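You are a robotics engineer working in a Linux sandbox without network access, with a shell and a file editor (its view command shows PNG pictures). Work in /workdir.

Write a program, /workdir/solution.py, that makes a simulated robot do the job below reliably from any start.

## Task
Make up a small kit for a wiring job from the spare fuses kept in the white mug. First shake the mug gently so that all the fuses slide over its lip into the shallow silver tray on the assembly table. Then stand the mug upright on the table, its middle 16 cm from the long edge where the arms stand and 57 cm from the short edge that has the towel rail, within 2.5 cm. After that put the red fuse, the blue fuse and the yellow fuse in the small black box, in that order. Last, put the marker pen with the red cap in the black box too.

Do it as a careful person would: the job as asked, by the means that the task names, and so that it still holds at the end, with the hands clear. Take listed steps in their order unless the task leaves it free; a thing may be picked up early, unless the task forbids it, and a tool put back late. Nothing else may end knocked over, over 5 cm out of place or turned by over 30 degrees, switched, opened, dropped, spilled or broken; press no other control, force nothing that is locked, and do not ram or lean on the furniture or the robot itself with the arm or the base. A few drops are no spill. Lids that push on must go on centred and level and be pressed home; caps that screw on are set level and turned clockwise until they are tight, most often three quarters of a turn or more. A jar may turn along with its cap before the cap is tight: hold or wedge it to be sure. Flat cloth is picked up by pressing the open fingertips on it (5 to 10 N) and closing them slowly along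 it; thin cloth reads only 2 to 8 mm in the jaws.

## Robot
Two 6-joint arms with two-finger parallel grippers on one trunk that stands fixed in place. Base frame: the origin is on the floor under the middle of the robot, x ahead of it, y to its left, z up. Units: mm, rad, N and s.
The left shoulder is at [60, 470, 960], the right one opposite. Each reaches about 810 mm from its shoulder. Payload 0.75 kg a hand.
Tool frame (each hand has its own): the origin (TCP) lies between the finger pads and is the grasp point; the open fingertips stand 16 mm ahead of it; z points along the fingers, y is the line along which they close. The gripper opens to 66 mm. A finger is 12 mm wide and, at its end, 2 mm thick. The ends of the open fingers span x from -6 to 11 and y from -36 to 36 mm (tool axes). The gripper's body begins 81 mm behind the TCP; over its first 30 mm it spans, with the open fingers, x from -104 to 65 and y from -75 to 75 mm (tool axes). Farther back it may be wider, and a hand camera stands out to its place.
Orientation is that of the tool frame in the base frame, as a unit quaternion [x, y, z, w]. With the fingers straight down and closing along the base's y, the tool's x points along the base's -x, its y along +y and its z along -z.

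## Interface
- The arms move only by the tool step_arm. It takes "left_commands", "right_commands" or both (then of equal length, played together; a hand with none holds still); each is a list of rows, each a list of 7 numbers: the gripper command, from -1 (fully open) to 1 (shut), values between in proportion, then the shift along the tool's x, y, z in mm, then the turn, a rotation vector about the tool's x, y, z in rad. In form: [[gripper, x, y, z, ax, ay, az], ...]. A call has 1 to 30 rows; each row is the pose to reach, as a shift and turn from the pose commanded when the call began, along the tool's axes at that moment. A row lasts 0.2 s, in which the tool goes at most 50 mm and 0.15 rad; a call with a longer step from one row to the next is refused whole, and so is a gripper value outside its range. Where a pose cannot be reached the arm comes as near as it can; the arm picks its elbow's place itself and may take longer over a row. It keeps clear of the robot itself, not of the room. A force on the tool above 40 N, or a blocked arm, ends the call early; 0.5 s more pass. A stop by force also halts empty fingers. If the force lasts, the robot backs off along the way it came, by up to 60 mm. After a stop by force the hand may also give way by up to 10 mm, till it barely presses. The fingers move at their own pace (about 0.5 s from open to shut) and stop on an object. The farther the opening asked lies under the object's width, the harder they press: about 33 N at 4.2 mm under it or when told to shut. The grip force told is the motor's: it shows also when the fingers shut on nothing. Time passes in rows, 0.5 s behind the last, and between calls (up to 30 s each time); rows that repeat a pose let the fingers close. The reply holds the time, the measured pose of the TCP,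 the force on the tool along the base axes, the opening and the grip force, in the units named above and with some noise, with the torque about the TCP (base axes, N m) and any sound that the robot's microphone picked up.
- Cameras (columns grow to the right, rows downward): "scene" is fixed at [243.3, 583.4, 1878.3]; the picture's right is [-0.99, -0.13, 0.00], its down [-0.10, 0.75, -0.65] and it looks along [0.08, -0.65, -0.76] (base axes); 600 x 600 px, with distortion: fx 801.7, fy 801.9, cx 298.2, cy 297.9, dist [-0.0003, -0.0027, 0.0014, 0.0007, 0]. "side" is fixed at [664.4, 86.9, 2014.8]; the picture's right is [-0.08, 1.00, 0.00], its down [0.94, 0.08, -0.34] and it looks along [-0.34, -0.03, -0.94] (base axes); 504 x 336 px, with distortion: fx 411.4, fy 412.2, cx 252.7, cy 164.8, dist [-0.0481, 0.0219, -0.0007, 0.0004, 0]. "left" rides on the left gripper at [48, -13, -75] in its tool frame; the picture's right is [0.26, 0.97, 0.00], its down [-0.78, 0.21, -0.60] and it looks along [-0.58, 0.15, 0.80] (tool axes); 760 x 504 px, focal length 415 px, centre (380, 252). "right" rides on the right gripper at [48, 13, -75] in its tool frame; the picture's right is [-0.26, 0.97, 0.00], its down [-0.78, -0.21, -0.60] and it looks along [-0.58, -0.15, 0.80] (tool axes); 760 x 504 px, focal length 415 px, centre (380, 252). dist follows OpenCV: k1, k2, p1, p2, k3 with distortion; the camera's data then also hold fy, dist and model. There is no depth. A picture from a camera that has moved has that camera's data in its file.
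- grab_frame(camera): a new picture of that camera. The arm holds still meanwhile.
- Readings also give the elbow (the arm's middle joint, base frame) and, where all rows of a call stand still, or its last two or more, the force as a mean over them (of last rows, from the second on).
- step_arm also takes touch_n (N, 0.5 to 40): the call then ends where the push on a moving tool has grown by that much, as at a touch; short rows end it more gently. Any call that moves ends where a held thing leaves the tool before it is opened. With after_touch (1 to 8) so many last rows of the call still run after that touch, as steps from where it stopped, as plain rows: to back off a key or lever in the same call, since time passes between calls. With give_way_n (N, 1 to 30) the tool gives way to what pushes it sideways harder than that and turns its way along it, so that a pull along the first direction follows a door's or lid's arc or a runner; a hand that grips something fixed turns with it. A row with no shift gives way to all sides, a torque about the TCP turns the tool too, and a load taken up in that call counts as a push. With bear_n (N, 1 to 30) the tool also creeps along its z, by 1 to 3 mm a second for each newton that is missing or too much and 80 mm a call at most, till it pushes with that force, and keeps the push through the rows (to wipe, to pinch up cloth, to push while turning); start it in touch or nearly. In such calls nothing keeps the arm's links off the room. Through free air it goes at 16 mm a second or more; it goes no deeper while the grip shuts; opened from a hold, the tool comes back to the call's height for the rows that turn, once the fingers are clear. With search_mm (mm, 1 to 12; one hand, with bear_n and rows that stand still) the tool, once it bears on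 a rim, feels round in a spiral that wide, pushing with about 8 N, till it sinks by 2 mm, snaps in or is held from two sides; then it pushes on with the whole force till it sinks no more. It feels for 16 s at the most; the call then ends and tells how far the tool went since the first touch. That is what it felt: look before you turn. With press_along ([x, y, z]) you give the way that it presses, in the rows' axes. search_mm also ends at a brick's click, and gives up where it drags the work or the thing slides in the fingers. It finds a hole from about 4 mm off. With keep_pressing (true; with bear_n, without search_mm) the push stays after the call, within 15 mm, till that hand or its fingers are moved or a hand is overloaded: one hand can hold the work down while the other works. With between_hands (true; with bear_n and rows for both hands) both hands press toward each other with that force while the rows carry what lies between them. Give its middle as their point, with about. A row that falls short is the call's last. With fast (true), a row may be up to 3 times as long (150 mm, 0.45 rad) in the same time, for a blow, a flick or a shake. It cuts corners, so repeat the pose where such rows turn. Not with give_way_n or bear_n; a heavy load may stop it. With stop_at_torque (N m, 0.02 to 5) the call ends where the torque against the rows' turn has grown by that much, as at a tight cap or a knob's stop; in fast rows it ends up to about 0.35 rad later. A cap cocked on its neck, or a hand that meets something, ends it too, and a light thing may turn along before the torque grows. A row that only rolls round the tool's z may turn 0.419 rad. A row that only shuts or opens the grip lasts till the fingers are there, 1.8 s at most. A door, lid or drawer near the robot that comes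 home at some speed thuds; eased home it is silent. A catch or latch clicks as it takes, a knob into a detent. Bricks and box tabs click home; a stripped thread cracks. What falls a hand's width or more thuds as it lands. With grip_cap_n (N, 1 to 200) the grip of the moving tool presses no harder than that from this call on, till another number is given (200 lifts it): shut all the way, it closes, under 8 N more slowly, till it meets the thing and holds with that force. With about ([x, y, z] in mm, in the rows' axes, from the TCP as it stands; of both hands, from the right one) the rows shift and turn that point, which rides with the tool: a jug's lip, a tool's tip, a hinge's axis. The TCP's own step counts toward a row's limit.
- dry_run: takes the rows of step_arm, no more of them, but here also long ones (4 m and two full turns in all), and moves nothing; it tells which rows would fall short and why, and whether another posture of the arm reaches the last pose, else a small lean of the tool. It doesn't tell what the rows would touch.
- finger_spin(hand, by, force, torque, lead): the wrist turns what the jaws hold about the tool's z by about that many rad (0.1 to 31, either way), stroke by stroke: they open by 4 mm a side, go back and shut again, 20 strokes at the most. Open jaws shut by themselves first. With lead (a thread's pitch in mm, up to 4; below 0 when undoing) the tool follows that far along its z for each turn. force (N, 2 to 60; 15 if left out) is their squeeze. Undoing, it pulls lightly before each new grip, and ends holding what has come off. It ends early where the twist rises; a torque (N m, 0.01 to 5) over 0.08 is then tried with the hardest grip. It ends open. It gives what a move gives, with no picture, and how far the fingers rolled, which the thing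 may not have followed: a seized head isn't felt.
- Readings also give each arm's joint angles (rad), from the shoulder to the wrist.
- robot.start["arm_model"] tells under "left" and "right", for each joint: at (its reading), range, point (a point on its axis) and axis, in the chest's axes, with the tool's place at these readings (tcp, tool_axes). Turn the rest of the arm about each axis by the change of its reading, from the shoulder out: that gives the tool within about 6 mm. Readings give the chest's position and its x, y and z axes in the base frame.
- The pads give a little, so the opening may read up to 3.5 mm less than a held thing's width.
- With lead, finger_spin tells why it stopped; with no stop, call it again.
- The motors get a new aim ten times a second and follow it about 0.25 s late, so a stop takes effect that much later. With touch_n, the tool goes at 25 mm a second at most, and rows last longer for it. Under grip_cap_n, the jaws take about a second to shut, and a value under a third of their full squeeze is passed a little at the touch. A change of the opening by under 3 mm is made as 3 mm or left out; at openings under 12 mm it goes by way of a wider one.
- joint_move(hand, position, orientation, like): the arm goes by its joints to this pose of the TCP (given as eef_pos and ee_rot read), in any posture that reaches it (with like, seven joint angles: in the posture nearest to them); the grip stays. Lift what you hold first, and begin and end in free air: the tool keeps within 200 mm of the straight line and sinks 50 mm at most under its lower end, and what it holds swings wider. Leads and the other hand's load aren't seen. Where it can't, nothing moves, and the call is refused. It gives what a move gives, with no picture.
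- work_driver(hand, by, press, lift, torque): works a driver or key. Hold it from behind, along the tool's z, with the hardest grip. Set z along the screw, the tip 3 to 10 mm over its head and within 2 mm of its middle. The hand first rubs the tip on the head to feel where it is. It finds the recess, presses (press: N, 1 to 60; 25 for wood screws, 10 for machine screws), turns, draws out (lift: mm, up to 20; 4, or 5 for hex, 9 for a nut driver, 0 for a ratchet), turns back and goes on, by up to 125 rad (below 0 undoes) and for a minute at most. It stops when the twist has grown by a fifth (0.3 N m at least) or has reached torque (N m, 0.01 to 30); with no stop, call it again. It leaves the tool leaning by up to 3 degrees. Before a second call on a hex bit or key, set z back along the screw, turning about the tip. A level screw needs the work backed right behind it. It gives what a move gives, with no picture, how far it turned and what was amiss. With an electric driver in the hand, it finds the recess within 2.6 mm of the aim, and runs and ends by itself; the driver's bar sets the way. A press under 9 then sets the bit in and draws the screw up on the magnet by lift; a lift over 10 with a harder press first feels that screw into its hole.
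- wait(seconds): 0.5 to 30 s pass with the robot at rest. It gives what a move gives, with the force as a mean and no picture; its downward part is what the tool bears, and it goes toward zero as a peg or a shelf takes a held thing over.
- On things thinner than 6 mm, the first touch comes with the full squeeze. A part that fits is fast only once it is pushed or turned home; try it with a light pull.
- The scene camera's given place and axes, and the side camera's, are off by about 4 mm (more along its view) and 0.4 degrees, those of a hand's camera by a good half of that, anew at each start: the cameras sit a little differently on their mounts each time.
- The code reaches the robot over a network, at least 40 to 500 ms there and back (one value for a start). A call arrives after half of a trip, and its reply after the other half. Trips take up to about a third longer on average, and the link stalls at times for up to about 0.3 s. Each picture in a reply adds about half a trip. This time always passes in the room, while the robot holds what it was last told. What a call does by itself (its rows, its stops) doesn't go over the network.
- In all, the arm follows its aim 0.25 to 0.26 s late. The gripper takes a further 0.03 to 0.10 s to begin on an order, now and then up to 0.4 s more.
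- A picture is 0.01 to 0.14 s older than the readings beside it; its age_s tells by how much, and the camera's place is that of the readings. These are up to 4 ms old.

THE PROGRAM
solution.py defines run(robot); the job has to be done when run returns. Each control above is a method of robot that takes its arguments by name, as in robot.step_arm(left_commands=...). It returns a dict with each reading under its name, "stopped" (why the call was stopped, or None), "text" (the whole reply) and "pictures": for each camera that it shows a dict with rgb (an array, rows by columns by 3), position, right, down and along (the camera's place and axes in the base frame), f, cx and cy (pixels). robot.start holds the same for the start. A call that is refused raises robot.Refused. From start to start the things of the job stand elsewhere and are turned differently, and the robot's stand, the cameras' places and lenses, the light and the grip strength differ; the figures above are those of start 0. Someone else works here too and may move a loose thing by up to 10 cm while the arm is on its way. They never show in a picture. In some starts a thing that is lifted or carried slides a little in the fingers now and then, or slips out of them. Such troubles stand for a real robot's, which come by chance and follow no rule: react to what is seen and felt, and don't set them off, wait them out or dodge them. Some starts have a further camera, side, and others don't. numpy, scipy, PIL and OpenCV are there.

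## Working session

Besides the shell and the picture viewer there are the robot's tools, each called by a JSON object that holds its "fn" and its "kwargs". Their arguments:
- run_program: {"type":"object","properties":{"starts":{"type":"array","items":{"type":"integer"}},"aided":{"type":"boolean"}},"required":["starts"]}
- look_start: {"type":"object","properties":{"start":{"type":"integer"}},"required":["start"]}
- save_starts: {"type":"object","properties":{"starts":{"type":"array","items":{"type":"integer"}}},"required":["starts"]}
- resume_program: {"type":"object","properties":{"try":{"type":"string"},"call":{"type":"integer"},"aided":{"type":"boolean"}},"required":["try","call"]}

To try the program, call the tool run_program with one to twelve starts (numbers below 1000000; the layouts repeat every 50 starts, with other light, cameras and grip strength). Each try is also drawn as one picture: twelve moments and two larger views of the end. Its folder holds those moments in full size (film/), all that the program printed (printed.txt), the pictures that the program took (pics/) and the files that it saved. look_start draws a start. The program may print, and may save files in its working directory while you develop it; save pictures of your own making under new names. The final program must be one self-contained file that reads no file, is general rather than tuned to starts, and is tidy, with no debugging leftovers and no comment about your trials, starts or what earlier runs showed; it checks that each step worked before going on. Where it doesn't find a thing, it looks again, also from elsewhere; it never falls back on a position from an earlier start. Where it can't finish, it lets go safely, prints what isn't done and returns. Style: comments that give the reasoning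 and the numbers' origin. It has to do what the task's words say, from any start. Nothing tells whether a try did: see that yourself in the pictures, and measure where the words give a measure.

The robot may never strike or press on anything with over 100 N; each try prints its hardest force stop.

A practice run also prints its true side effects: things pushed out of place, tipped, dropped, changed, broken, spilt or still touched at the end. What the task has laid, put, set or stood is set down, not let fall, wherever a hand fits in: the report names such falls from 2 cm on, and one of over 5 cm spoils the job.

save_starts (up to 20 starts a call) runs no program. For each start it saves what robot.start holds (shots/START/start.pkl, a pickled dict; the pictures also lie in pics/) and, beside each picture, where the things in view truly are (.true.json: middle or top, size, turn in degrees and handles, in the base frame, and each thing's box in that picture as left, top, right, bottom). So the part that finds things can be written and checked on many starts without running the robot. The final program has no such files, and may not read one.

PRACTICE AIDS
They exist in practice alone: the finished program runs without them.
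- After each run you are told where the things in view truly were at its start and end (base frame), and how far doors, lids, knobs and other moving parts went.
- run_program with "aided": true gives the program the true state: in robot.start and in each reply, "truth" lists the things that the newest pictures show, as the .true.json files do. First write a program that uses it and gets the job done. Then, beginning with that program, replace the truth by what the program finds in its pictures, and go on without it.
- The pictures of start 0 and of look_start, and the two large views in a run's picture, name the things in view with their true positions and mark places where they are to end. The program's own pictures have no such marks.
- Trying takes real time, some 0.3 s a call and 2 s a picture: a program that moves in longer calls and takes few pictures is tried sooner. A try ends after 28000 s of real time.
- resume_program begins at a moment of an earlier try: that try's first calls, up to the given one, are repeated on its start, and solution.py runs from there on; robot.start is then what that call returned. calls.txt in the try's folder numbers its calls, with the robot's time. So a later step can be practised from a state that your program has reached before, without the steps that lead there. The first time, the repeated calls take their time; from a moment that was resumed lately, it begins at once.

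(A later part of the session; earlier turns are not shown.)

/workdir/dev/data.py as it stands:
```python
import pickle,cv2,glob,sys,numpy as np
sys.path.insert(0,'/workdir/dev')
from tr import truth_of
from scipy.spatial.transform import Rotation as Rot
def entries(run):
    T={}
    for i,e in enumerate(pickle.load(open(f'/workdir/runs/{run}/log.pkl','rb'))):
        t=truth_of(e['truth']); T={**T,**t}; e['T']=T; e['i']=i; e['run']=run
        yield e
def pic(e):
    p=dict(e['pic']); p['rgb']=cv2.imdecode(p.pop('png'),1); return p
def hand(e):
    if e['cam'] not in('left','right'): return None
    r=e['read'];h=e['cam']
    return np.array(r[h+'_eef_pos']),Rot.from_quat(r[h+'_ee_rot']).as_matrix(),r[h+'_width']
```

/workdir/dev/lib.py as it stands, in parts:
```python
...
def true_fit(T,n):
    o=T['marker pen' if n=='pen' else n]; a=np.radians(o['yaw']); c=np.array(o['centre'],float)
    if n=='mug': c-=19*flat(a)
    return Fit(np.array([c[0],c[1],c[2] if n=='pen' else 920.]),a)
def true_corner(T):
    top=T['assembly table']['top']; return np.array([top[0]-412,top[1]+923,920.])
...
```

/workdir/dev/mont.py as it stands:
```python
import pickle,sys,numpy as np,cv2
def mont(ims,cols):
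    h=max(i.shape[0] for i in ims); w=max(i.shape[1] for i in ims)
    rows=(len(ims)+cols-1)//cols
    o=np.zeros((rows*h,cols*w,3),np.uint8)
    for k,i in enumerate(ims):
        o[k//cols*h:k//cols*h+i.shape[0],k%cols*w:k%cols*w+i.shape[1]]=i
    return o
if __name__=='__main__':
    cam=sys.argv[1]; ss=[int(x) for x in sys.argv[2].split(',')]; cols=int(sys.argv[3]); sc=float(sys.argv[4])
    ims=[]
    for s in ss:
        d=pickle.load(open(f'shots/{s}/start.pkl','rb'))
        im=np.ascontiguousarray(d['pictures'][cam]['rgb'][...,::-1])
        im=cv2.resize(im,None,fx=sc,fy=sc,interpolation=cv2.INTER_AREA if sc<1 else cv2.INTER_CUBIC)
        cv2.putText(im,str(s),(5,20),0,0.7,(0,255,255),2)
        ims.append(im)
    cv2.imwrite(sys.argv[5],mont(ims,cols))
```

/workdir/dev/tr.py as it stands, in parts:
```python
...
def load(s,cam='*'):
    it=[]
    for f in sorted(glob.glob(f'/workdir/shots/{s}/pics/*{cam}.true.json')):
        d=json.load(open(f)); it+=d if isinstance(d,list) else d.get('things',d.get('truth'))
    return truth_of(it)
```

```bash
cd /workdir; cat dev/t_fuse.py dev/t_pen.py dev/t_edge.py dev/show.py dev/tr.py; ls shots/0 shots/0/pics; cat shots/0/pics/*scene*.true.json | head -80
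```

```text
from lib import *
ims=[]
for run in sys.argv[2:]:
    for e in entries(run):
        if e['tag'] not in('tray_far','fuse_hover'): continue
        v=view_of(e); t=true_fit(e['T'],'tray'); t0=time.time()
        if e['tag']=='tray_far':
            t=search(v,'tray',t.place+grid(np.arange(-24,25,8),np.arange(-24,25,8),[0]),t.heading+np.arange(-2,3)*5*DEGREE); v.level(t.tilt); out=fs(t,true_fit(e['T'],'tray'))
        else: out=''
        ins=lambda P:(abs((P-t.place)@rot(t.heading*UP))[:,:2]<TRAY_SIZE[:2]/2+5).all(1)
        im=canvas(v,2); P=[]; print(run[4:],e['i'],e['tag'],out)
        for n in FUSES:
            f=find_fuse(v,n,t.place[2]+FLOOR,ins)
            if f is None: continue
            c=f.place+6*f.axes[:,1]; o=min(e['T']['fuses'],key=lambda o:length(o['centre']-c))
            d=c-o['centre']-(t.place-true_fit(e['T'],'tray').place)
            print('    ',n[0],d,'yaw %.0f tilt %.0f/%d q %.2f seen %.2f s %.2f'%(np.degrees(wrap(f.heading-np.radians(o['yaw']),np.pi/2)),np.degrees(length(f.tilt)),o['tilt'],f.quality,f.seen,f.score),'z',o['centre'][2])
            draw(v,n,f,im,sc=2); P.append(v.pixels(f.place)*2)
        if P:
            c=np.clip(np.mean(P,0),[300,200],[1220,800]).astype(int); k=1 if e['tag']=='fuse_hover' else 0.55
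            ims.append(cv2.resize(im[c[1]-int(200*k):c[1]+int(200*k),c[0]-int(300*k):c[0]+int(300*k)],(390,260),interpolation=cv2.INTER_AREA))
print('%.1f'%(time.time()-t0))
cv2.imwrite('../v/a.png',mont([ims[i] for i in eval(sys.argv[1])],4))
from lib import *
ims=[]
for run in sys.argv[1:]:
    for e in entries(run):
        if e['tag'] not in('pen_far','pen_hover','pen_at','pen_lifted','box_after','box_hover','penbox_far','penbox_hover'): continue
        t=true_fit(e['T'],'pen'); h=hand(e); n='pen'
        if e['tag']=='pen_far': v=view_of(e); f=search(v,n,t.place+grid(np.arange(-24,25,8),np.arange(-24,25,8),[0]),np.arange(0,6.28,0.2),tilt=3*DEGREE)
        elif e['tag'] in('pen_hover','pen_at'): v=view_of(e); f=refine(v,n,f,6,3*DEGREE,4,3*DEGREE); at=h[:2]
        elif e['tag']=='pen_lifted': v=view_of(e,at); f=refine(v,n,f,5,3*DEGREE,4,8*DEGREE); t=f0
        else:
            n='box'; t=true_fit(e['T'],n); v=view_of(e); b=refine(v,n,t); print(run[4:],e['tag'],fs(b,t))
            if e['tag']=='penbox_hover': ims.append(draw(v,n,b))
            continue
        f0=f; print(run[4:],e['tag'],fs(f,t))
        if e['tag'] in('pen_hover','pen_lifted'): ims.append(draw(v,n,f))
cv2.imwrite('../v/a.png',cv2.resize(mont(ims[:9],3),None,fx=.66,fy=.66,interpolation=cv2.INTER_AREA))
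from lib import *
o=[]
for s in range(50):
    st=pickle.load(open(f'/workdir/shots/{s}/start.pkl','rb')); T=load(s); v=View(st['pictures']['scene']); c=true_corner(T)
    f=find_long_edge(v)
    t=true_fit(T,'mug'); m=search(v,'mug',t.place+grid(np.arange(-24,25,8),np.arange(-24,25,8),[0]),np.arange(0,360,20)*DEGREE)
    d=(m.place-f.place)@flat(f.heading)
    o.append([s,f.place[0]-c[0],np.degrees(f.heading),f.quality*100,f.seen*100,d-(t.place[0]-c[0]),*(m.place-t.place)[:2],np.degrees(wrap(m.heading-t.heading)),m.score*100])
o=np.array(o); print('s dx heading q seen derr mugx mugy mugyaw score'); print(o[np.argsort(-abs(o[:,5]))[:8]]); print(o.mean(0)); print(o.std(0)); print(o.min(0)); print(o.max(0))
import sys
from lib import *
# show.py out cols scale run:tag[:k] ...
out,cols,sc=sys.argv[1],int(sys.argv[2]),float(sys.argv[3]); ims=[]
for a in sys.argv[4:]:
    p=a.split(':'); es=[e for e in entries(p[0]) if e['tag']==p[1] or str(e['i'])==p[1]]
    if len(p)>2: es=[es[int(p[2])]]
    for e in es:
        im=np.ascontiguousarray(pic(e)['rgb'][...,::-1]); im=cv2.resize(im,None,fx=sc,fy=sc,interpolation=cv2.INTER_AREA)
        cv2.putText(im,f"{p[0]} {e['i']} {e['tag']}",(3,14),0,0.45,(0,255,0),1); ims.append(im)
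H=max(i.shape[0] for i in ims);W=max(i.shape[1] for i in ims)
M=np.zeros((H*((len(ims)+cols-1)//cols),W*cols,3),np.uint8)
for k,i in enumerate(ims): M[k//cols*H:k//cols*H+i.shape[0],k%cols*W:k%cols*W+i.shape[1]]=i
cv2.imwrite(out,M)
import json,glob,numpy as np
def truth_of(items):
    T={'fuses':[]}
    for o in items:
        n=o['name'] if o['name']!='parts tray' else ('tray' if o['size'][2]<40 else 'box')
        if n=='fuse': T['fuses'].append(o)
        else: T[n]=o
    return T
def load(s,cam='*'):
    it=[]
    for f in sorted(glob.glob(f'/workdir/shots/{s}/pics/*{cam}.true.json')):
        d=json.load(open(f)); it+=d if isinstance(d,list) else d.get('things',d.get('truth'))
    return truth_of(it)
shots/0:
pics
start.pkl

shots/0/pics:
000_left.json
000_left.png
000_left.true.json
000_right.json
000_right.png
000_right.true.json
000_scene.json
000_scene.png
000_scene.true.json
000_side.json
000_side.png
000_side.true.json
{"time_s": 0.0, "things": [{"name": "mug", "centre": [462.0, 80.0, 967.0], "size": [116.0, 78.0, 95.0], "yaw": 180.0, "tilt": 0, "foot_top_z": [920.0, 1015.0], "handles": [[409.0, 80.0, 975.0]], "box": [133, 399, 227, 489]}, {"name": "parts tray", "centre": [520.0, -98.0, 935.0], "size": [160.0, 110.0, 30.0], "yaw": -94.0, "tilt": 0, "foot_top_z": [920.0, 950.0], "box": [120, 296, 226, 405]}, {"name": "assembly table", "top": [732.0, -273.0, 920.0], "size": [1785.0, 765.0], "yaw": -90.0}, {"name": "fuse", "centre": [482.0, 68.0, 931.0], "size": [29.0, 32.0, 8.0], "yaw": -90.0, "tilt": 0, "foot_top_z": [927.0, 935.0], "box": [161, 441, 183, 451]}, {"name": "parts tray", "centre": [389.0, -360.0, 947.0], "size": [130.0, 120.0, 55.0], "yaw": -6.0, "tilt": 0, "foot_top_z": [920.0, 975.0], "box": [241, 187, 336, 271]}, {"name": "fuse", "centre": [482.0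, 95.0, 943.0], "size": [29.0, 32.0, 8.0], "yaw": -98.0, "tilt": 20, "foot_top_z": [934.0, 953.0]}, {"name": "marker pen", "centre": [365.0, -116.0, 929.0], "size": [135.0, 20.0, 18.0], "yaw": 88.0, "tilt": 0, "foot_top_z": [920.0, 938.0], "box": [266, 315, 296, 394]}, {"name": "radiator cap", "centre": [620.0, 385.0, 935.0], "size": [80.0, 58.0, 30.0], "yaw": -10.0, "tilt": 0, "foot_top_z": [920.0, 950.0]}, {"name": "cap tester pump handle", "centre": [706.0, 470.0, 1063.0], "handles": [[675.0, 470.0, 1075.0]], "moves": "turns", "axis": [0.0, -1.0, 0.0], "pivot": [780.0, 470.0, 1033.0], "now": -0.0, "shut_open": [0.0, 35.0]}, {"name": "fuel injector", "centre": [625.0, -220.0, 995.0], "size": [28.0, 28.0, 150.0], "yaw": -90.0, "tilt": 0, "foot_top_z": [920.0, 1070.0], "box": [111, 216, 139, 292]}]}
```

View /workdir/start0/pics/000_scene.png

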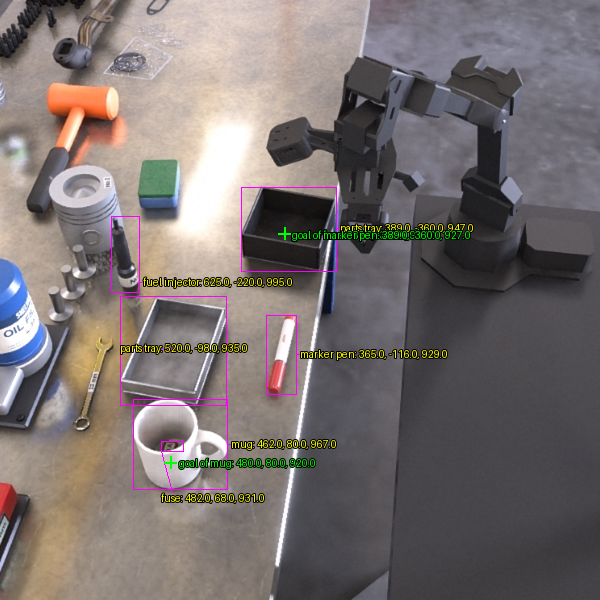

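```bash
cd /workdir/dev; export OMP_NUM_THREADS=1 OPENBLAS_NUM_THREADS=1; cat > t_lay.py <<'E'
from lib import *
for s in range(50):
    T=load(s); c=true_corner(T); st=pickle.load(open(f'/workdir/shots/{s}/start.pkl','rb'))
    r=lambda n:'%4.0f %5.0f %4.0f'%(*(true_fit(T,n).place-c)[:2],np.degrees(true_fit(T,n).heading))
    print('%2d c %3.0f %3.0f'%(s,*c[:2]),'| mug',r('mug'),'| tray',r('tray'),'| box',r('box'),'| pen',r('pen'),'|',len(T['fuses']),'side' if 'side' in st['pictures'] else '')
E
python t_lay.py; cat t_scene.py t_corner.py t_mug.py
```

```text
 0 c 320 650 | mug  161  -570  180 | tray  200  -748  -94 | box   69 -1010   -6 | pen   45  -766   88 | 8 side
 1 c 270 600 | mug  161  -570  180 | tray  207  -722   92 | box  136  -949   73 | pen   22  -758  -84 | 8 side
 2 c 270 700 | mug  161  -570 -180 | tray  113  -679  179 | box  117 -1031   92 | pen   57  -844  -83 | 8 side
 3 c 270 700 | mug  161  -570 -180 | tray  171  -788 -128 | box  127 -1006  -56 | pen   30  -691   91 | 12 side
 4 c 270 700 | mug  161  -570 -180 | tray  192  -725  -71 | box  128 -1015  106 | pen   37  -724 -125 | 8 side
 5 c 320 700 | mug  161  -570 -180 | tray  150  -775  108 | box  144  -980  -65 | pen   28  -847  -96 | 12 side
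 6 c 270 700 | mug  161  -570 -180 | tray  170  -755  -84 | box  145  -950  -18 | pen   26  -727   94 | 12 side
 7 c 320 651 | mug  161  -571 -180 | tray  172  -719   65 | box   71  -944 -119 | pen   30  -690   86 | 8 side
 8 c 270 700 | mug  161  -570 -180 | tray  182  -701  -17 | box  166 -1016  162 | pen   56  -853 -170 | 12 side
 9 c 220 750 | mug  161  -570 -180 | tray  184  -790  -80 | box   60 -1029 -160 | pen   51  -794  -87 | 12 side
10 c 270 700 | mug  161  -570 -180 | tray  182  -709   94 | box  171  -985  124 | pen   27  -686   86 | 12 side
11 c 270 800 | mug  161  -570 -180 | tray  165  -734   82 | box  118  -923   12 | pen   33  -749 -120 | 12 side
12 c 220 750 | mug  161  -570 -180 | tray  131  -725   93 | box  185  -953   21 | pen   35  -810  -86 | 12 side
13 c 270 750 | mug  161  -570 -180 | tray  168  -784   95 | box  107 -1006  -70 | pen   37  -759  129 | 12 side
14 c 220 750 | mug  161  -570 -180 | tray  197  -716  108 | box  151 -1009  149 | pen   45  -807   69 | 12 side
15 c 270 700 | mug  161  -570 -180 | tray  174  -696   -3 | box   66 -1017   -8 | pen   37  -851  -86 | 12 side
16 c 220 750 | mug  161  -570 -180 | tray  160  -740  -90 | box   96 -1012   69 | pen   63  -736  104 | 12 side
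17 c 371 700 | mug  160  -570 -180 | tray  187  -714  175 | box   80  -907  -31 | pen   39  -723  -71 | 8 side
18 c 320 651 | mug  161  -571 -180 | tray  169  -735  104 | box  132 -1057   51 | pen   45  -706  -76 | 12 side
19 c 320 651 | mug  161  -571 -180 | tray  159  -718   80 | box  163  -968  -81 | pen   22  -852  -87 | 12 side
20 c 220 700 | mug  161  -570 -180 | tray  210  -710  -86 | box  141 -1021    5 | pen   43  -678  100 | 12 side
21 c 270 700 | mug  161  -570 -180 | tray  169  -765  -88 | box  151  -960   -4 | pen   47  -714  -99 | 8 side
22 c 270 700 | mug  161  -570 -180 | tray  179  -718   67 | box   67  -912   90 | pen   22  -720   74 | 12 side
23 c 320 700 | mug  161  -570 -180 | tray  166  -721 -131 | box   74 -1025  -74 | pen   31  -725   76 | 8 side
24 c 220 750 | mug  161  -570 -180 | tray  193  -835  -86 | box  112 -1023  127 | pen   46  -698  -76 | 8 side
25 c 320 651 | mug  161  -571 -180 | tray  176  -732 -170 | box  169  -933  -30 | pen   25  -767  -68 | 8 side
26 c 220 750 | mug  161  -570 -180 | tray  169  -737   69 | box  165  -938  141 | pen   43  -758 -109 | 12 side
27 c 270 800 | mug  161  -570 -180 | tray  197  -741   79 | box  110  -961 -147 | pen   36  -740   51 | 12 side
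28 c 320 700 | mug  161  -570 -180 | tray  187  -715  -72 | box  165 -1049   79 | pen   38  -817   65 | 12 side
29 c 270 650 | mug  161  -570  180 | tray  155  -715   71 | box  123 -1001  -59 | pen   50  -750  -90 | 8 side
30 c 320 700 | mug  161  -570 -180 | tray  176  -725  174 | box  113  -913  -87 | pen   40  -707  -97 | 12 side
31 c 320 651 | mug  161  -571 -180 | tray  175  -697   -3 | box  123 -1037   -3 | pen   39  -842  -66 | 8 side
32 c 270 700 | mug  161  -570 -180 | tray  148  -809    3 | box  136  -966  -25 | pen   38  -636  -72 | 12 side
33 c 270 700 | mug  161  -570 -180 | tray  172  -769  174 | box   92 -1043  111 | pen   33  -855   72 | 12 side
34 c 420 750 | mug  161  -570 -180 | tray  147  -728  -76 | box  161  -950  -83 | pen   30  -795   75 | 12 side
35 c 270 800 | mug  161  -570 -180 | tray  168  -818   -6 | box  142 -1039  165 | pen   32  -801  107 | 8 side
36 c 220 750 | mug  161  -570 -180 | tray  175  -745  102 | box  183 -1054  -15 | pen   33  -873  121 | 12 side
37 c 270 700 | mug  161  -570 -180 | tray  177  -754   10 | box  159 -1013   78 | pen   43  -848 -110 | 8 side
38 c 320 750 | mug  161  -570 -180 | tray  215  -747  -89 | box  101  -967  -17 | pen   37  -738   82 | 12 side
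39 c 270 651 | mug  161  -571 -180 | tray  160  -741  -90 | box  116 -1009  134 | pen   65  -734   79 | 8 side
40 c 270 800 | mug  161  -570 -180 | tray  204  -740   87 | box  144  -979 -111 | pen   36  -723 -123 | 8 side
41 c 320 700 | mug  161  -570 -180 | tray  181  -732  -93 | box  146 -1021  165 | pen   36  -781 -126 | 12 side
42 c 320 651 | mug  161  -571 -180 | tray  169  -727 -166 | box  138 -1009 -127 | pen   26  -802  -70 | 12 side
43 c 320 700 | mug  161  -570 -180 | tray  192  -764   90 | box  135 -1049 -169 | pen   42  -755  -75 | 12 side
44 c 220 750 | mug  161  -570 -180 | tray  161  -763   87 | box  134 -1058  -80 | pen   36  -790  -55 | 12 side
45 c 220 750 | mug  161  -570 -180 | tray  195  -733 -106 | box   75  -938 -144 | pen   24  -669 -101 | 12 side
46 c 270 700 | mug  161  -570 -180 | tray  190  -737  -89 | box   63  -926  -77 | pen   55  -764   87 | 12 side
47 c 270 650 | mug  161  -570  180 | tray  141  -688    1 | box  153  -969  -79 | pen   38  -827  -76 | 12 side
48 c 270 700 | mug  161  -570 -180 | tray  160  -713  -27 | box  135  -931  107 | pen   30  -735   94 | 12 side
49 c 270 651 | mug  161  -571 -180 | tray  175  -712  -25 | box  144  -979 -114 | pen   33  -769  -92 | 12 side
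from lib import *
starts=eval(sys.argv[1]); cam=sys.argv[2] if len(sys.argv)>2 else 'scene'
for s in starts:
    st=pickle.load(open(f'/workdir/shots/{s}/start.pkl','rb')); T=load(s)
    t=time.time(); v=View(st['pictures'][cam]); out=f'{s:3d} '
    places=grid(np.arange(200,720,8),np.arange(-560,400,8))
    uv=v.pixels(np.c_[places,np.full(len(places),940)]); places=places[((uv>0)&(uv<v.open.shape[::-1])).all(1)]
    for n,hs in (('mug',np.arange(0,360,20)),('tray',np.arange(0,180,10)),('box',np.arange(0,180,10)),('pen',np.arange(0,360,12))):
        F=search(v,SHAPES[n],places,np.radians(hs)); p=F[0][0]; tp=true_pose(T,n)
        e=p[:2]-tp[:2]; ea=np.degrees(wrap(p[3]-tp[3],np.pi if n in('tray','box') else 2*np.pi))
        o=[f[1] for f in F if length(f[0][:2]-p[:2])>25]
        out+=f'| {n} {e[0]:4.0f} {e[1]:4.0f} {ea:4.0f} s{F[0][1]:.2f}/{max(o+[0]):.2f}'+(' BAD' if length(e)>25 or abs(ea)>10 else '')
    print(out,f'{time.time()-t:.0f}s',flush=True)
from lib import *
ims=[]
M=SHAPES["corner"]
for run in sys.argv[1:]:
    for e in entries(run):
        if not e['tag'].startswith('corner'): continue
        t=Fit(true_corner(e['T']),0.); v=view_of(e); t0=time.time()
        if e['tag']=='corner_far':
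            f=search(v,M,t.place[:2]+grid(np.arange(-40,41,5),np.arange(-200,201,5)),np.radians([-4,-2,0,2,4]))
        else: f=refine(v,M,f,8,4*DEGREE,4)
        print(run[4:],e['tag'],fs(f,t),t.place,'%.1f'%(time.time()-t0)); ims.append(draw(v,M,f))
cv2.imwrite('../v/a.png',cv2.resize(mont(ims[:6],3),None,fx=.7,fy=.7,interpolation=cv2.INTER_AREA))
from lib import *
ims=[]
for run in sys.argv[1:]:
    f=None; M=SHAPES['mug']
    for e in entries(run):
        if e['cam']!='left' or not e['tag'].startswith(('mug','tilted')): continue
        t=true_fit(e['T'],'mug'); h=hand(e)
        if e['tag']=='mug_far':
            v=view_of(e); f=search(v,M,t.place[:2]+grid(np.arange(-30,31,6),np.arange(-30,31,6)),np.arange(0,6.28,0.2))
            
        elif e['tag'] in('mug_mid','mug_near','mug_at','mug_gripped'):
            v=view_of(e); f=refine(v,M,f,*((8,5*DEGREE,5,2.5*DEGREE) if e['tag']=='mug_mid' else (3,2*DEGREE,3,1*DEGREE))); at=h[:2]; f0=f
        elif e['tag'] in('mug_lifted','tilted','mug_over'):
            v=view_of(e,at); f=refine(v,M,f0._replace(tilt=f0.tilt+np.cross(UP,-flat(f0.heading))*15*DEGREE),4,4*DEGREE,4,12*DEGREE)
            Q=h[1]@at[1].T; R=Q@rot(f.tilt-f0.tilt); c=h[0]+R@(f.place+19*flat(f.heading)+47.5*UP-at[0])
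            print(run[4:],e['tag'],'centre err',c-e['T']['mug']['centre'],'tilt %.1f true %.1f'%(np.degrees(np.arccos(R[2,2])),e['T']['mug']['tilt']),fs(f,f0)); ims.append(draw(v,M,f)); continue
        else: continue
        print(run[4:],e['tag'],fs(f,t)); ims.append(draw(v,M,f))
cv2.imwrite('../v/a.png',cv2.resize(mont(ims[:9],3),None,fx=.7,fy=.7,interpolation=cv2.INTER_AREA))
```

```bash
cd /workdir; cat runs/011_start2/log.txt | cut -c1-230 | head -75; ls runs/011_start2
```

```text
   look start mug [412.0, 130.0, 967.0] -180.0 0 pen [327.0, -144.0, 929.0] -83.0 [([432.0, 118.0, 931.0], -90.0, 0), ([432.0, 145.0, 943.0], -98.0, 20)]
l          t    2.2 at [ 282.   559.6 1158.1] lag [ 2.  -0.4 -1.9] F [ 2.7 -0.1 -0.8] w 65.9 0.1  
   look corner_far mug [412.0, 130.0, 967.0] -180.0 0 pen [327.0, -144.0, 929.0] -83.0 [([432.0, 118.0, 931.0], -90.0, 0), ([432.0, 145.0, 943.0], -98.0, 20)]
l          t    5.2 at [ 282.1  689.  1011.9] lag [ 2.1 -1.   1.9] F [2.1 2.  8. ] w 65.9 0.1  
l          t    6.8 at [281.8 690.3 972. ] lag [1.8 0.3 2. ] F [1.2 1.3 7.5] w 65.9 0.1  
   look corner_near mug [412.0, 130.0, 967.0] -180.0 0 pen [327.0, -144.0, 929.0] -83.0 [([432.0, 118.0, 931.0], -90.0, 0), ([432.0, 145.0, 943.0], -98.0, 20)]
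l          t    9.5 at [ 280.9  690.6 1090.3] lag [ 0.9  0.6 -9.7] F [ -2.4  -0.9 -10.6] w 65.9 0.1  
l          t   14.9 at [ 393.4  208.  1047.2] lag [-2.6  3.  -2.8] F [-11.9   8.6  -4.9] w 65.9 0.1  
   look mug_far mug [412.0, 130.0, 967.0] -180.0 0 pen [327.0, -144.0, 929.0] -83.0 [([432.0, 118.0, 931.0], -90.0, 0), ([432.0, 145.0, 943.0], -98.0, 20)]
l          t   18.3 at [ 360.2  196.9 1009.4] lag [ 2.2  0.2 -5.1] F [11.4 -6.6  0.7] w 28.1 0.0  
   look mug_mid mug [412.0, 130.0, 967.0] -180.0 0 pen [327.0, -144.0, 929.0] -83.0 [([432.0, 118.0, 931.0], -90.0, 0), ([432.0, 145.0, 943.0], -98.0, 20)]
l          t   20.9 at [356.8 168.6 995.2] lag [-1.2  2.2 -1.8] F [-11.9   8.1  -0.8] w 28.1 0.1  
l fix      t   22.2 at [357.5 165.6 996.7] lag [-1.7  1.5 -2.1] F [-11.2   8.4  -0.1] w 28.1 0.0  
   look mug_near mug [412.0, 130.0, 967.0] -180.0 0 pen [327.0, -144.0, 929.0] -83.0 [([432.0, 118.0, 931.0], -90.0, 0), ([432.0, 145.0, 943.0], -98.0, 20)]
l          t   25.2 at [357.  132.6 976.6] lag [-2.2  3.1 -2.2] F [-11.6   8.9   1.2] w 28.1 0.0  
   look mug_at mug [412.0, 129.0, 967.0] -178.0 0 pen [327.0, -144.0, 929.0] -83.0 [([432.0, 117.0, 931.0], -88.0, 0), ([432.0, 144.0, 943.0], -96.0, 20)]
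l grip     t   28.0 at [357.2 130.3 977. ] lag [-2.   0.8 -1.8] F [-4.   4.3  2.2] w 12.2 27.8  
   look mug_gripped mug [415.0, 128.0, 968.0] -177.0 0 pen [327.0, -144.0, 929.0] -83.0 [([435.0, 116.0, 931.0], -88.0, 0), ([435.0, 143.0, 943.0], -96.0, 19)]
l          t   31.6 at [ 359.3  131.6 1006.5] lag [  0.1   2.1 -22.3] F [  0.7  -1.7 -13.4] w 10.4 28.4  
   look mug_lifted mug [415.0, 130.0, 988.0] -175.0 11 pen [327.0, -144.0, 929.0] -83.0 [([429.0, 121.0, 947.0], -86.0, 11), ([429.0, 148.0, 961.0], -93.0, 20)]
   look mug_lifted mug [415.0, 130.0, 988.0] -175.0 11 pen [327.0, -144.0, 929.0] -83.0 [([429.0, 120.0, 948.0], -86.0, 11), ([428.0, 145.0, 954.0], -83.0, 20), ([430.0, 148.0, 961.0], -93.0, 20)]
pour [30. 20.]
   PRED centre [410.5 130.8 986.5] tilt 11.6 true [415.0, 130.0, 988.0] 11 lip [ 474.5  116.2 1021.5]
l          t   34.3 at [ 359.1  131.8 1031.9] lag [ -0.1   2.3 -21.9] F [  0.   -0.5 -13.7] w 10.4 27.9  
l          t   38.5 at [ 300.   -67.1 1062.7] lag [  0.1   1.7 -12.2] F [-4.2 20.5 -7.7] w 10.4 27.8  
   look carry mug [332.0, -32.0, 1039.0] -127.0 12 pen [327.0, -144.0, 929.0] -83.0 [([348.0, -26.0, 999.0], -39.0, 12), ([329.0, -11.0, 1006.0], -36.0, 15), ([328.0, -8.0, 1014.0], -46.0, 15)]
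   PRED centre [ 333.8  -27.4 1045.1] tilt 9.8 true [332.0, -32.0, 1039.0] 12 lip [ 386.4    9.5 1082.4]
l tilt     t   45.7 at [ 362.4  -33.9 1081.5] lag [ 0.5 -0.8 -2.8] F [ 0.9 -2.4  3.5] w 10.1 28.1  
   look tilted mug [353.0, -26.0, 1032.0] -67.0 87 pen [327.0, -144.0, 929.0] -83.0 [([320.0, -38.0, 999.0], -61.0, 89), ([335.0, -31.0, 1000.0], -56.0, 89)]
   look tilted mug [353.0, -26.0, 1032.0] -67.0 87 pen [327.0, -144.0, 929.0] -83.0 [([320.0, -38.0, 999.0], -61.0, 89), ([335.0, -31.0, 999.0], -56.0, 89)]
l shake    t   50.9 at [ 367.   -23.6 1067.2] lag [  0.   -0.5 -10.1] F [-3.5  2.5  0.7] w 10.1 27.9  
   look shake mug [354.0, -18.0, 1020.0] -51.0 94 pen [327.0, -144.0, 929.0] -83.0 [([317.0, -32.0, 991.0], -60.0, 95), ([333.0, -25.0, 989.0], -90.0, 96)]
   PRED centre [ 347.2  -14.7 1016.6] tilt 93.6 true [354.0, -18.0, 1020.0] 94 lip [381.6  13.5 957. ]
l shake    t   55.7 at [ 359.4  -20.9 1067.9] lag [  2.5   0.5 -12.2] F [ 8.5 -5.3  1. ] w 10.1 28.1  
   look shake mug [340.0, -19.0, 1023.0] -33.0 102 pen [327.0, -144.0, 929.0] -83.0 [([302.0, -34.0, 999.0], -62.0, 104), ([318.0, -27.0, 995.0], -118.0, 104)]
   PRED centre [ 333.6  -15.1 1019.7] tilt 101.5 true [340.0, -19.0, 1023.0] 102 lip [360.2   9.1 954.6]
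l shake    t   60.3 at [ 368.1   -7.2 1072.9] lag [ 0.3  0.3 -7.9] F [-7.9  4.2 -1. ] w 10.1 28.3  
   look shake mug [344.0, -8.0, 1030.0] -21.0 109 pen [327.0, -144.0, 929.0] -83.0 [([318.0, -15.0, 1001.0], -64.0, 174), ([350.0, 0.0, 980.0], -151.0, 159)]
   PRED centre [ 337.4   -4.7 1027.3] tilt 108.5 true [344.0, -8.0, 1030.0] 109 lip [357.   15.3 958.4]
l shake    t   64.9 at [ 360.4   -5.1 1070.7] lag [ 2.6  0.6 -8.8] F [ 6.5 -4.4  0.8] w 10.1 27.8  
   look shake mug [331.0, -10.0, 1032.0] -11.0 117 pen [327.0, -144.0, 929.0] -83.0 [([437.0, 49.0, 928.0], -142.0, 180), ([365.0, 11.0, 928.0], -171.0, 180), ([415.0, 16.0, 928.0], 77.0, 0)]
   PRED centre [ 324.3   -5.5 1029.2] tilt 116.5 true [331.0, -10.0, 1032.0] 117 lip [335.3   9.8 957.2]
   LANDED [(array([ 61.,  -3., 928.]), -142.0, 180), (array([-21.,   0., 928.]), -171.0, 180), (array([ 25., -20., 928.]), 77.0, 0)]
l          t   66.9 at [ 360.8   -7.4 1077.7] lag [  3.   -1.7 -31.8] F [ -0.2   0.8 -12.8] w 10.1 28.0  
l untilt   t   71.8 at [ 250.4  -68.2 1096.6] lag [ 0.5 -0.2 -3.3] F [ 2.  -2.2  3. ] w 10.1 27.9  
l          t   75.9 at [ 355.5  135.3 1030. ] lag [-1.3  3.6 -7. ] F [-14.4   5.1  -4.7] w 10.1 28.0  
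l          t   78.3 at [ 357.6  132.8 1002.9] lag [0.8 1.1 0.9] F [2.8 1.3 4.1] w 10.1 28.0  
l fix      t   79.6 at [ 357.1  131.8 1000.7] lag [ 1.   1.1 -0.4] F [1.3 2.1 4.7] w 10.1 28.1  
   look mug_over mug [417.0, 132.0, 992.0] -176.0 4 pen [327.0, -144.0, 929.0] -83.0 [([437.0, 49.0, 928.0], -142.0, 180), ([365.0, 11.0, 928.0], -171.0, 180), ([415.0, 16.0, 928.0], 77.0, 0)]
   PRED centre [411.2 130.2 991. ] tilt 0.5 true [417.0, 132.0, 992.0] 4 lip [ 467.1  116.5 1038.2]
   look mug_over mug [416.0, 132.0, 992.0] -176.0 4 pen [327.0, -144.0, 929.0] -83.0 [([437.0, 49.0, 928.0], -142.0, 180), ([365.0, 11.0, 928.0], -171.0, 180), ([415.0, 16.0, 928.0], 77.0, 0)]
l pre      t   82.7 at [356.7 131.  990.8] lag [ 0.6  0.3 -0.3] F [3.3 0.3 4.9] w 10.1 28.0  
l touch    t   85.2 at [356.8 130.4 976. ] lag [0. 0. 0.] F [-1.8 -2.  -3.9] w 10.1 27.5 stopped in row 8 (left hand): the force on the tool changed by as much as was asked; the commanded pose now lies on the row's line, as far al
   look mug_down mug [417.0, 130.0, 969.0] -176.0 5 pen [327.0, -144.0, 929.0] -83.0 [([437.0, 49.0, 928.0], -142.0, 180), ([365.0, 11.0, 928.0], -171.0, 180), ([415.0, 16.0, 928.0], 77.0, 0)]
l grip     t   88.2 at [355.3 131.1 974.5] lag [-1.5  0.7 -1.5] F [-0.1  0.9 -3.2] w 11.5 5.4  
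   look mug_soft mug [415.0, 132.0, 969.0] -175.0 6 pen [327.0, -144.0, 929.0] -83.0 [([437.0, 49.0, 928.0], -142.0, 180), ([365.0, 11.0, 928.0], -171.0, 180), ([415.0, 16.0, 928.0], 77.0, 0)]
l          t   90.2 at [356.1 130.8 975.6] lag [-0.7  0.4  2.6] F [ 3.4 -0.8  1.4] w 11.2 5.4  
l grip     t   92.8 at [356.4 130.9 975.8] lag [-0.4  0.5  2.8] F [ 1.6 -1.   0.4] w 22.0 0.1  
   look mug_open mug [420.0, 133.0, 967.0] -175.0 0 pen [327.0, -144.0, 929.0] -83.0 [([437.0, 49.0, 928.0], -142.0, 180), ([365.0, 11.0, 928.0], -171.0, 180), ([415.0, 16.0, 928.0], 77.0, 0)]
l          t   96.2 at [353.6 181.5 999.3] lag [ 1.5 -0.9 -3.3] F [13.3 -7.7 -3.2] w 22.0 0.0  
l          t   99.1 at [ 389.   193.  1092.9] lag [-1.   3.   2.9] F [-13.1  11.3 -10. ] w 65.9 0.1  
   look mug_after mug [420.0, 133.0, 967.0] -175.0 0 pen [327.0, -144.0, 929.0] -83.0 [([437.0, 49.0, 928.0], -142.0, 180), ([365.0, 11.0, 928.0], -171.0, 180), ([415.0, 16.0, 928.0], 77.0, 0)]
RESULT mug [8.9 4.7 0. ] 0
l          t  101.3 at [ 389.1  191.6 1144.7] lag [-0.9  1.6  4.7] F [-15.   10.6 -13.4] w 65.9 0.1  
l          t  104.6 at [ 303.1  469.3 1162.4] lag [ 3.1 -0.7  2.4] F [12.3 -1.4  9.1] w 65.9 0.0  
   look poured mug [420.0, 133.0, 967.0] -175.0 0 pen [327.0, -144.0, 929.0] -83.0 [([437.0, 49.0, 928.0], -142.0, 180), ([365.0, 11.0, 928.0], -171.0, 180), ([415.0, 16.0, 928.0], 77.0, 0)]
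r          t  109.5 at [ 314.5  -44.1 1083.9] lag [ 0.8  0.1 -3.5] F [-12.5 -21.3 -12.8] w 65.9 0.1  
   look tray_far mug [420.0, 133.0, 967.0] -175.0 0 pen [327.0, -144.0, 929.0] -83.0 [([437.0, 49.0, 928.0], -142.0, 180), ([365.0, 11.0, 928.0], -171.0, 180), ([415.0, 16.0, 928.0], 77.0, 0)]
r          t  112.4 at [ 429.9   43.  1012.5] lag [-1.  -1.2 -6.5] F [-14.8 -24.1  -8.3] w 42.1 0.1  
r          t  114.6 at [431.1  43.5 961.5] lag [  0.2  -0.7 -22.5] F [16.1 23.2  4.1] w 42.1 0.0  
r fix      t  115.9 at [431.6  43.3 990.1] lag [  0.9  -1.6 -16.4] F [-5.4 -7.9 -4.9] w 42.1 0.0  
r fix      t  117.2 at [431.9  44.3 986.7] lag [  1.9  -1.6 -13.7] F [11.4 17.5  6.7] w 42.1 0.0  
   look fuse_hover mug [420.0, 133.0, 967.0] -175.0 0 pen [327.0, -144.0, 929.0] -83.0 [([437.0, 49.0, 928.0], -142.0, 180), ([365.0, 11.0, 928.0], -171.0, 180), ([415.0, 16.0, 928.0], 77.0, 0)]
r          t  119.8 at [430.6  44.6 966. ] lag [  0.6  -1.3 -19.4] F [13.6 21.3  5. ] w 42.1 0.1  
r pre      t  121.5 at [430.8  45.3 957.7] lag [  0.8  -0.6 -17.7] F [12.  17.7  5.2] w 42.1 0.1  
calls.txt
film
film.png
log.pkl
log.txt
pics
printed.txt
solution.py
```

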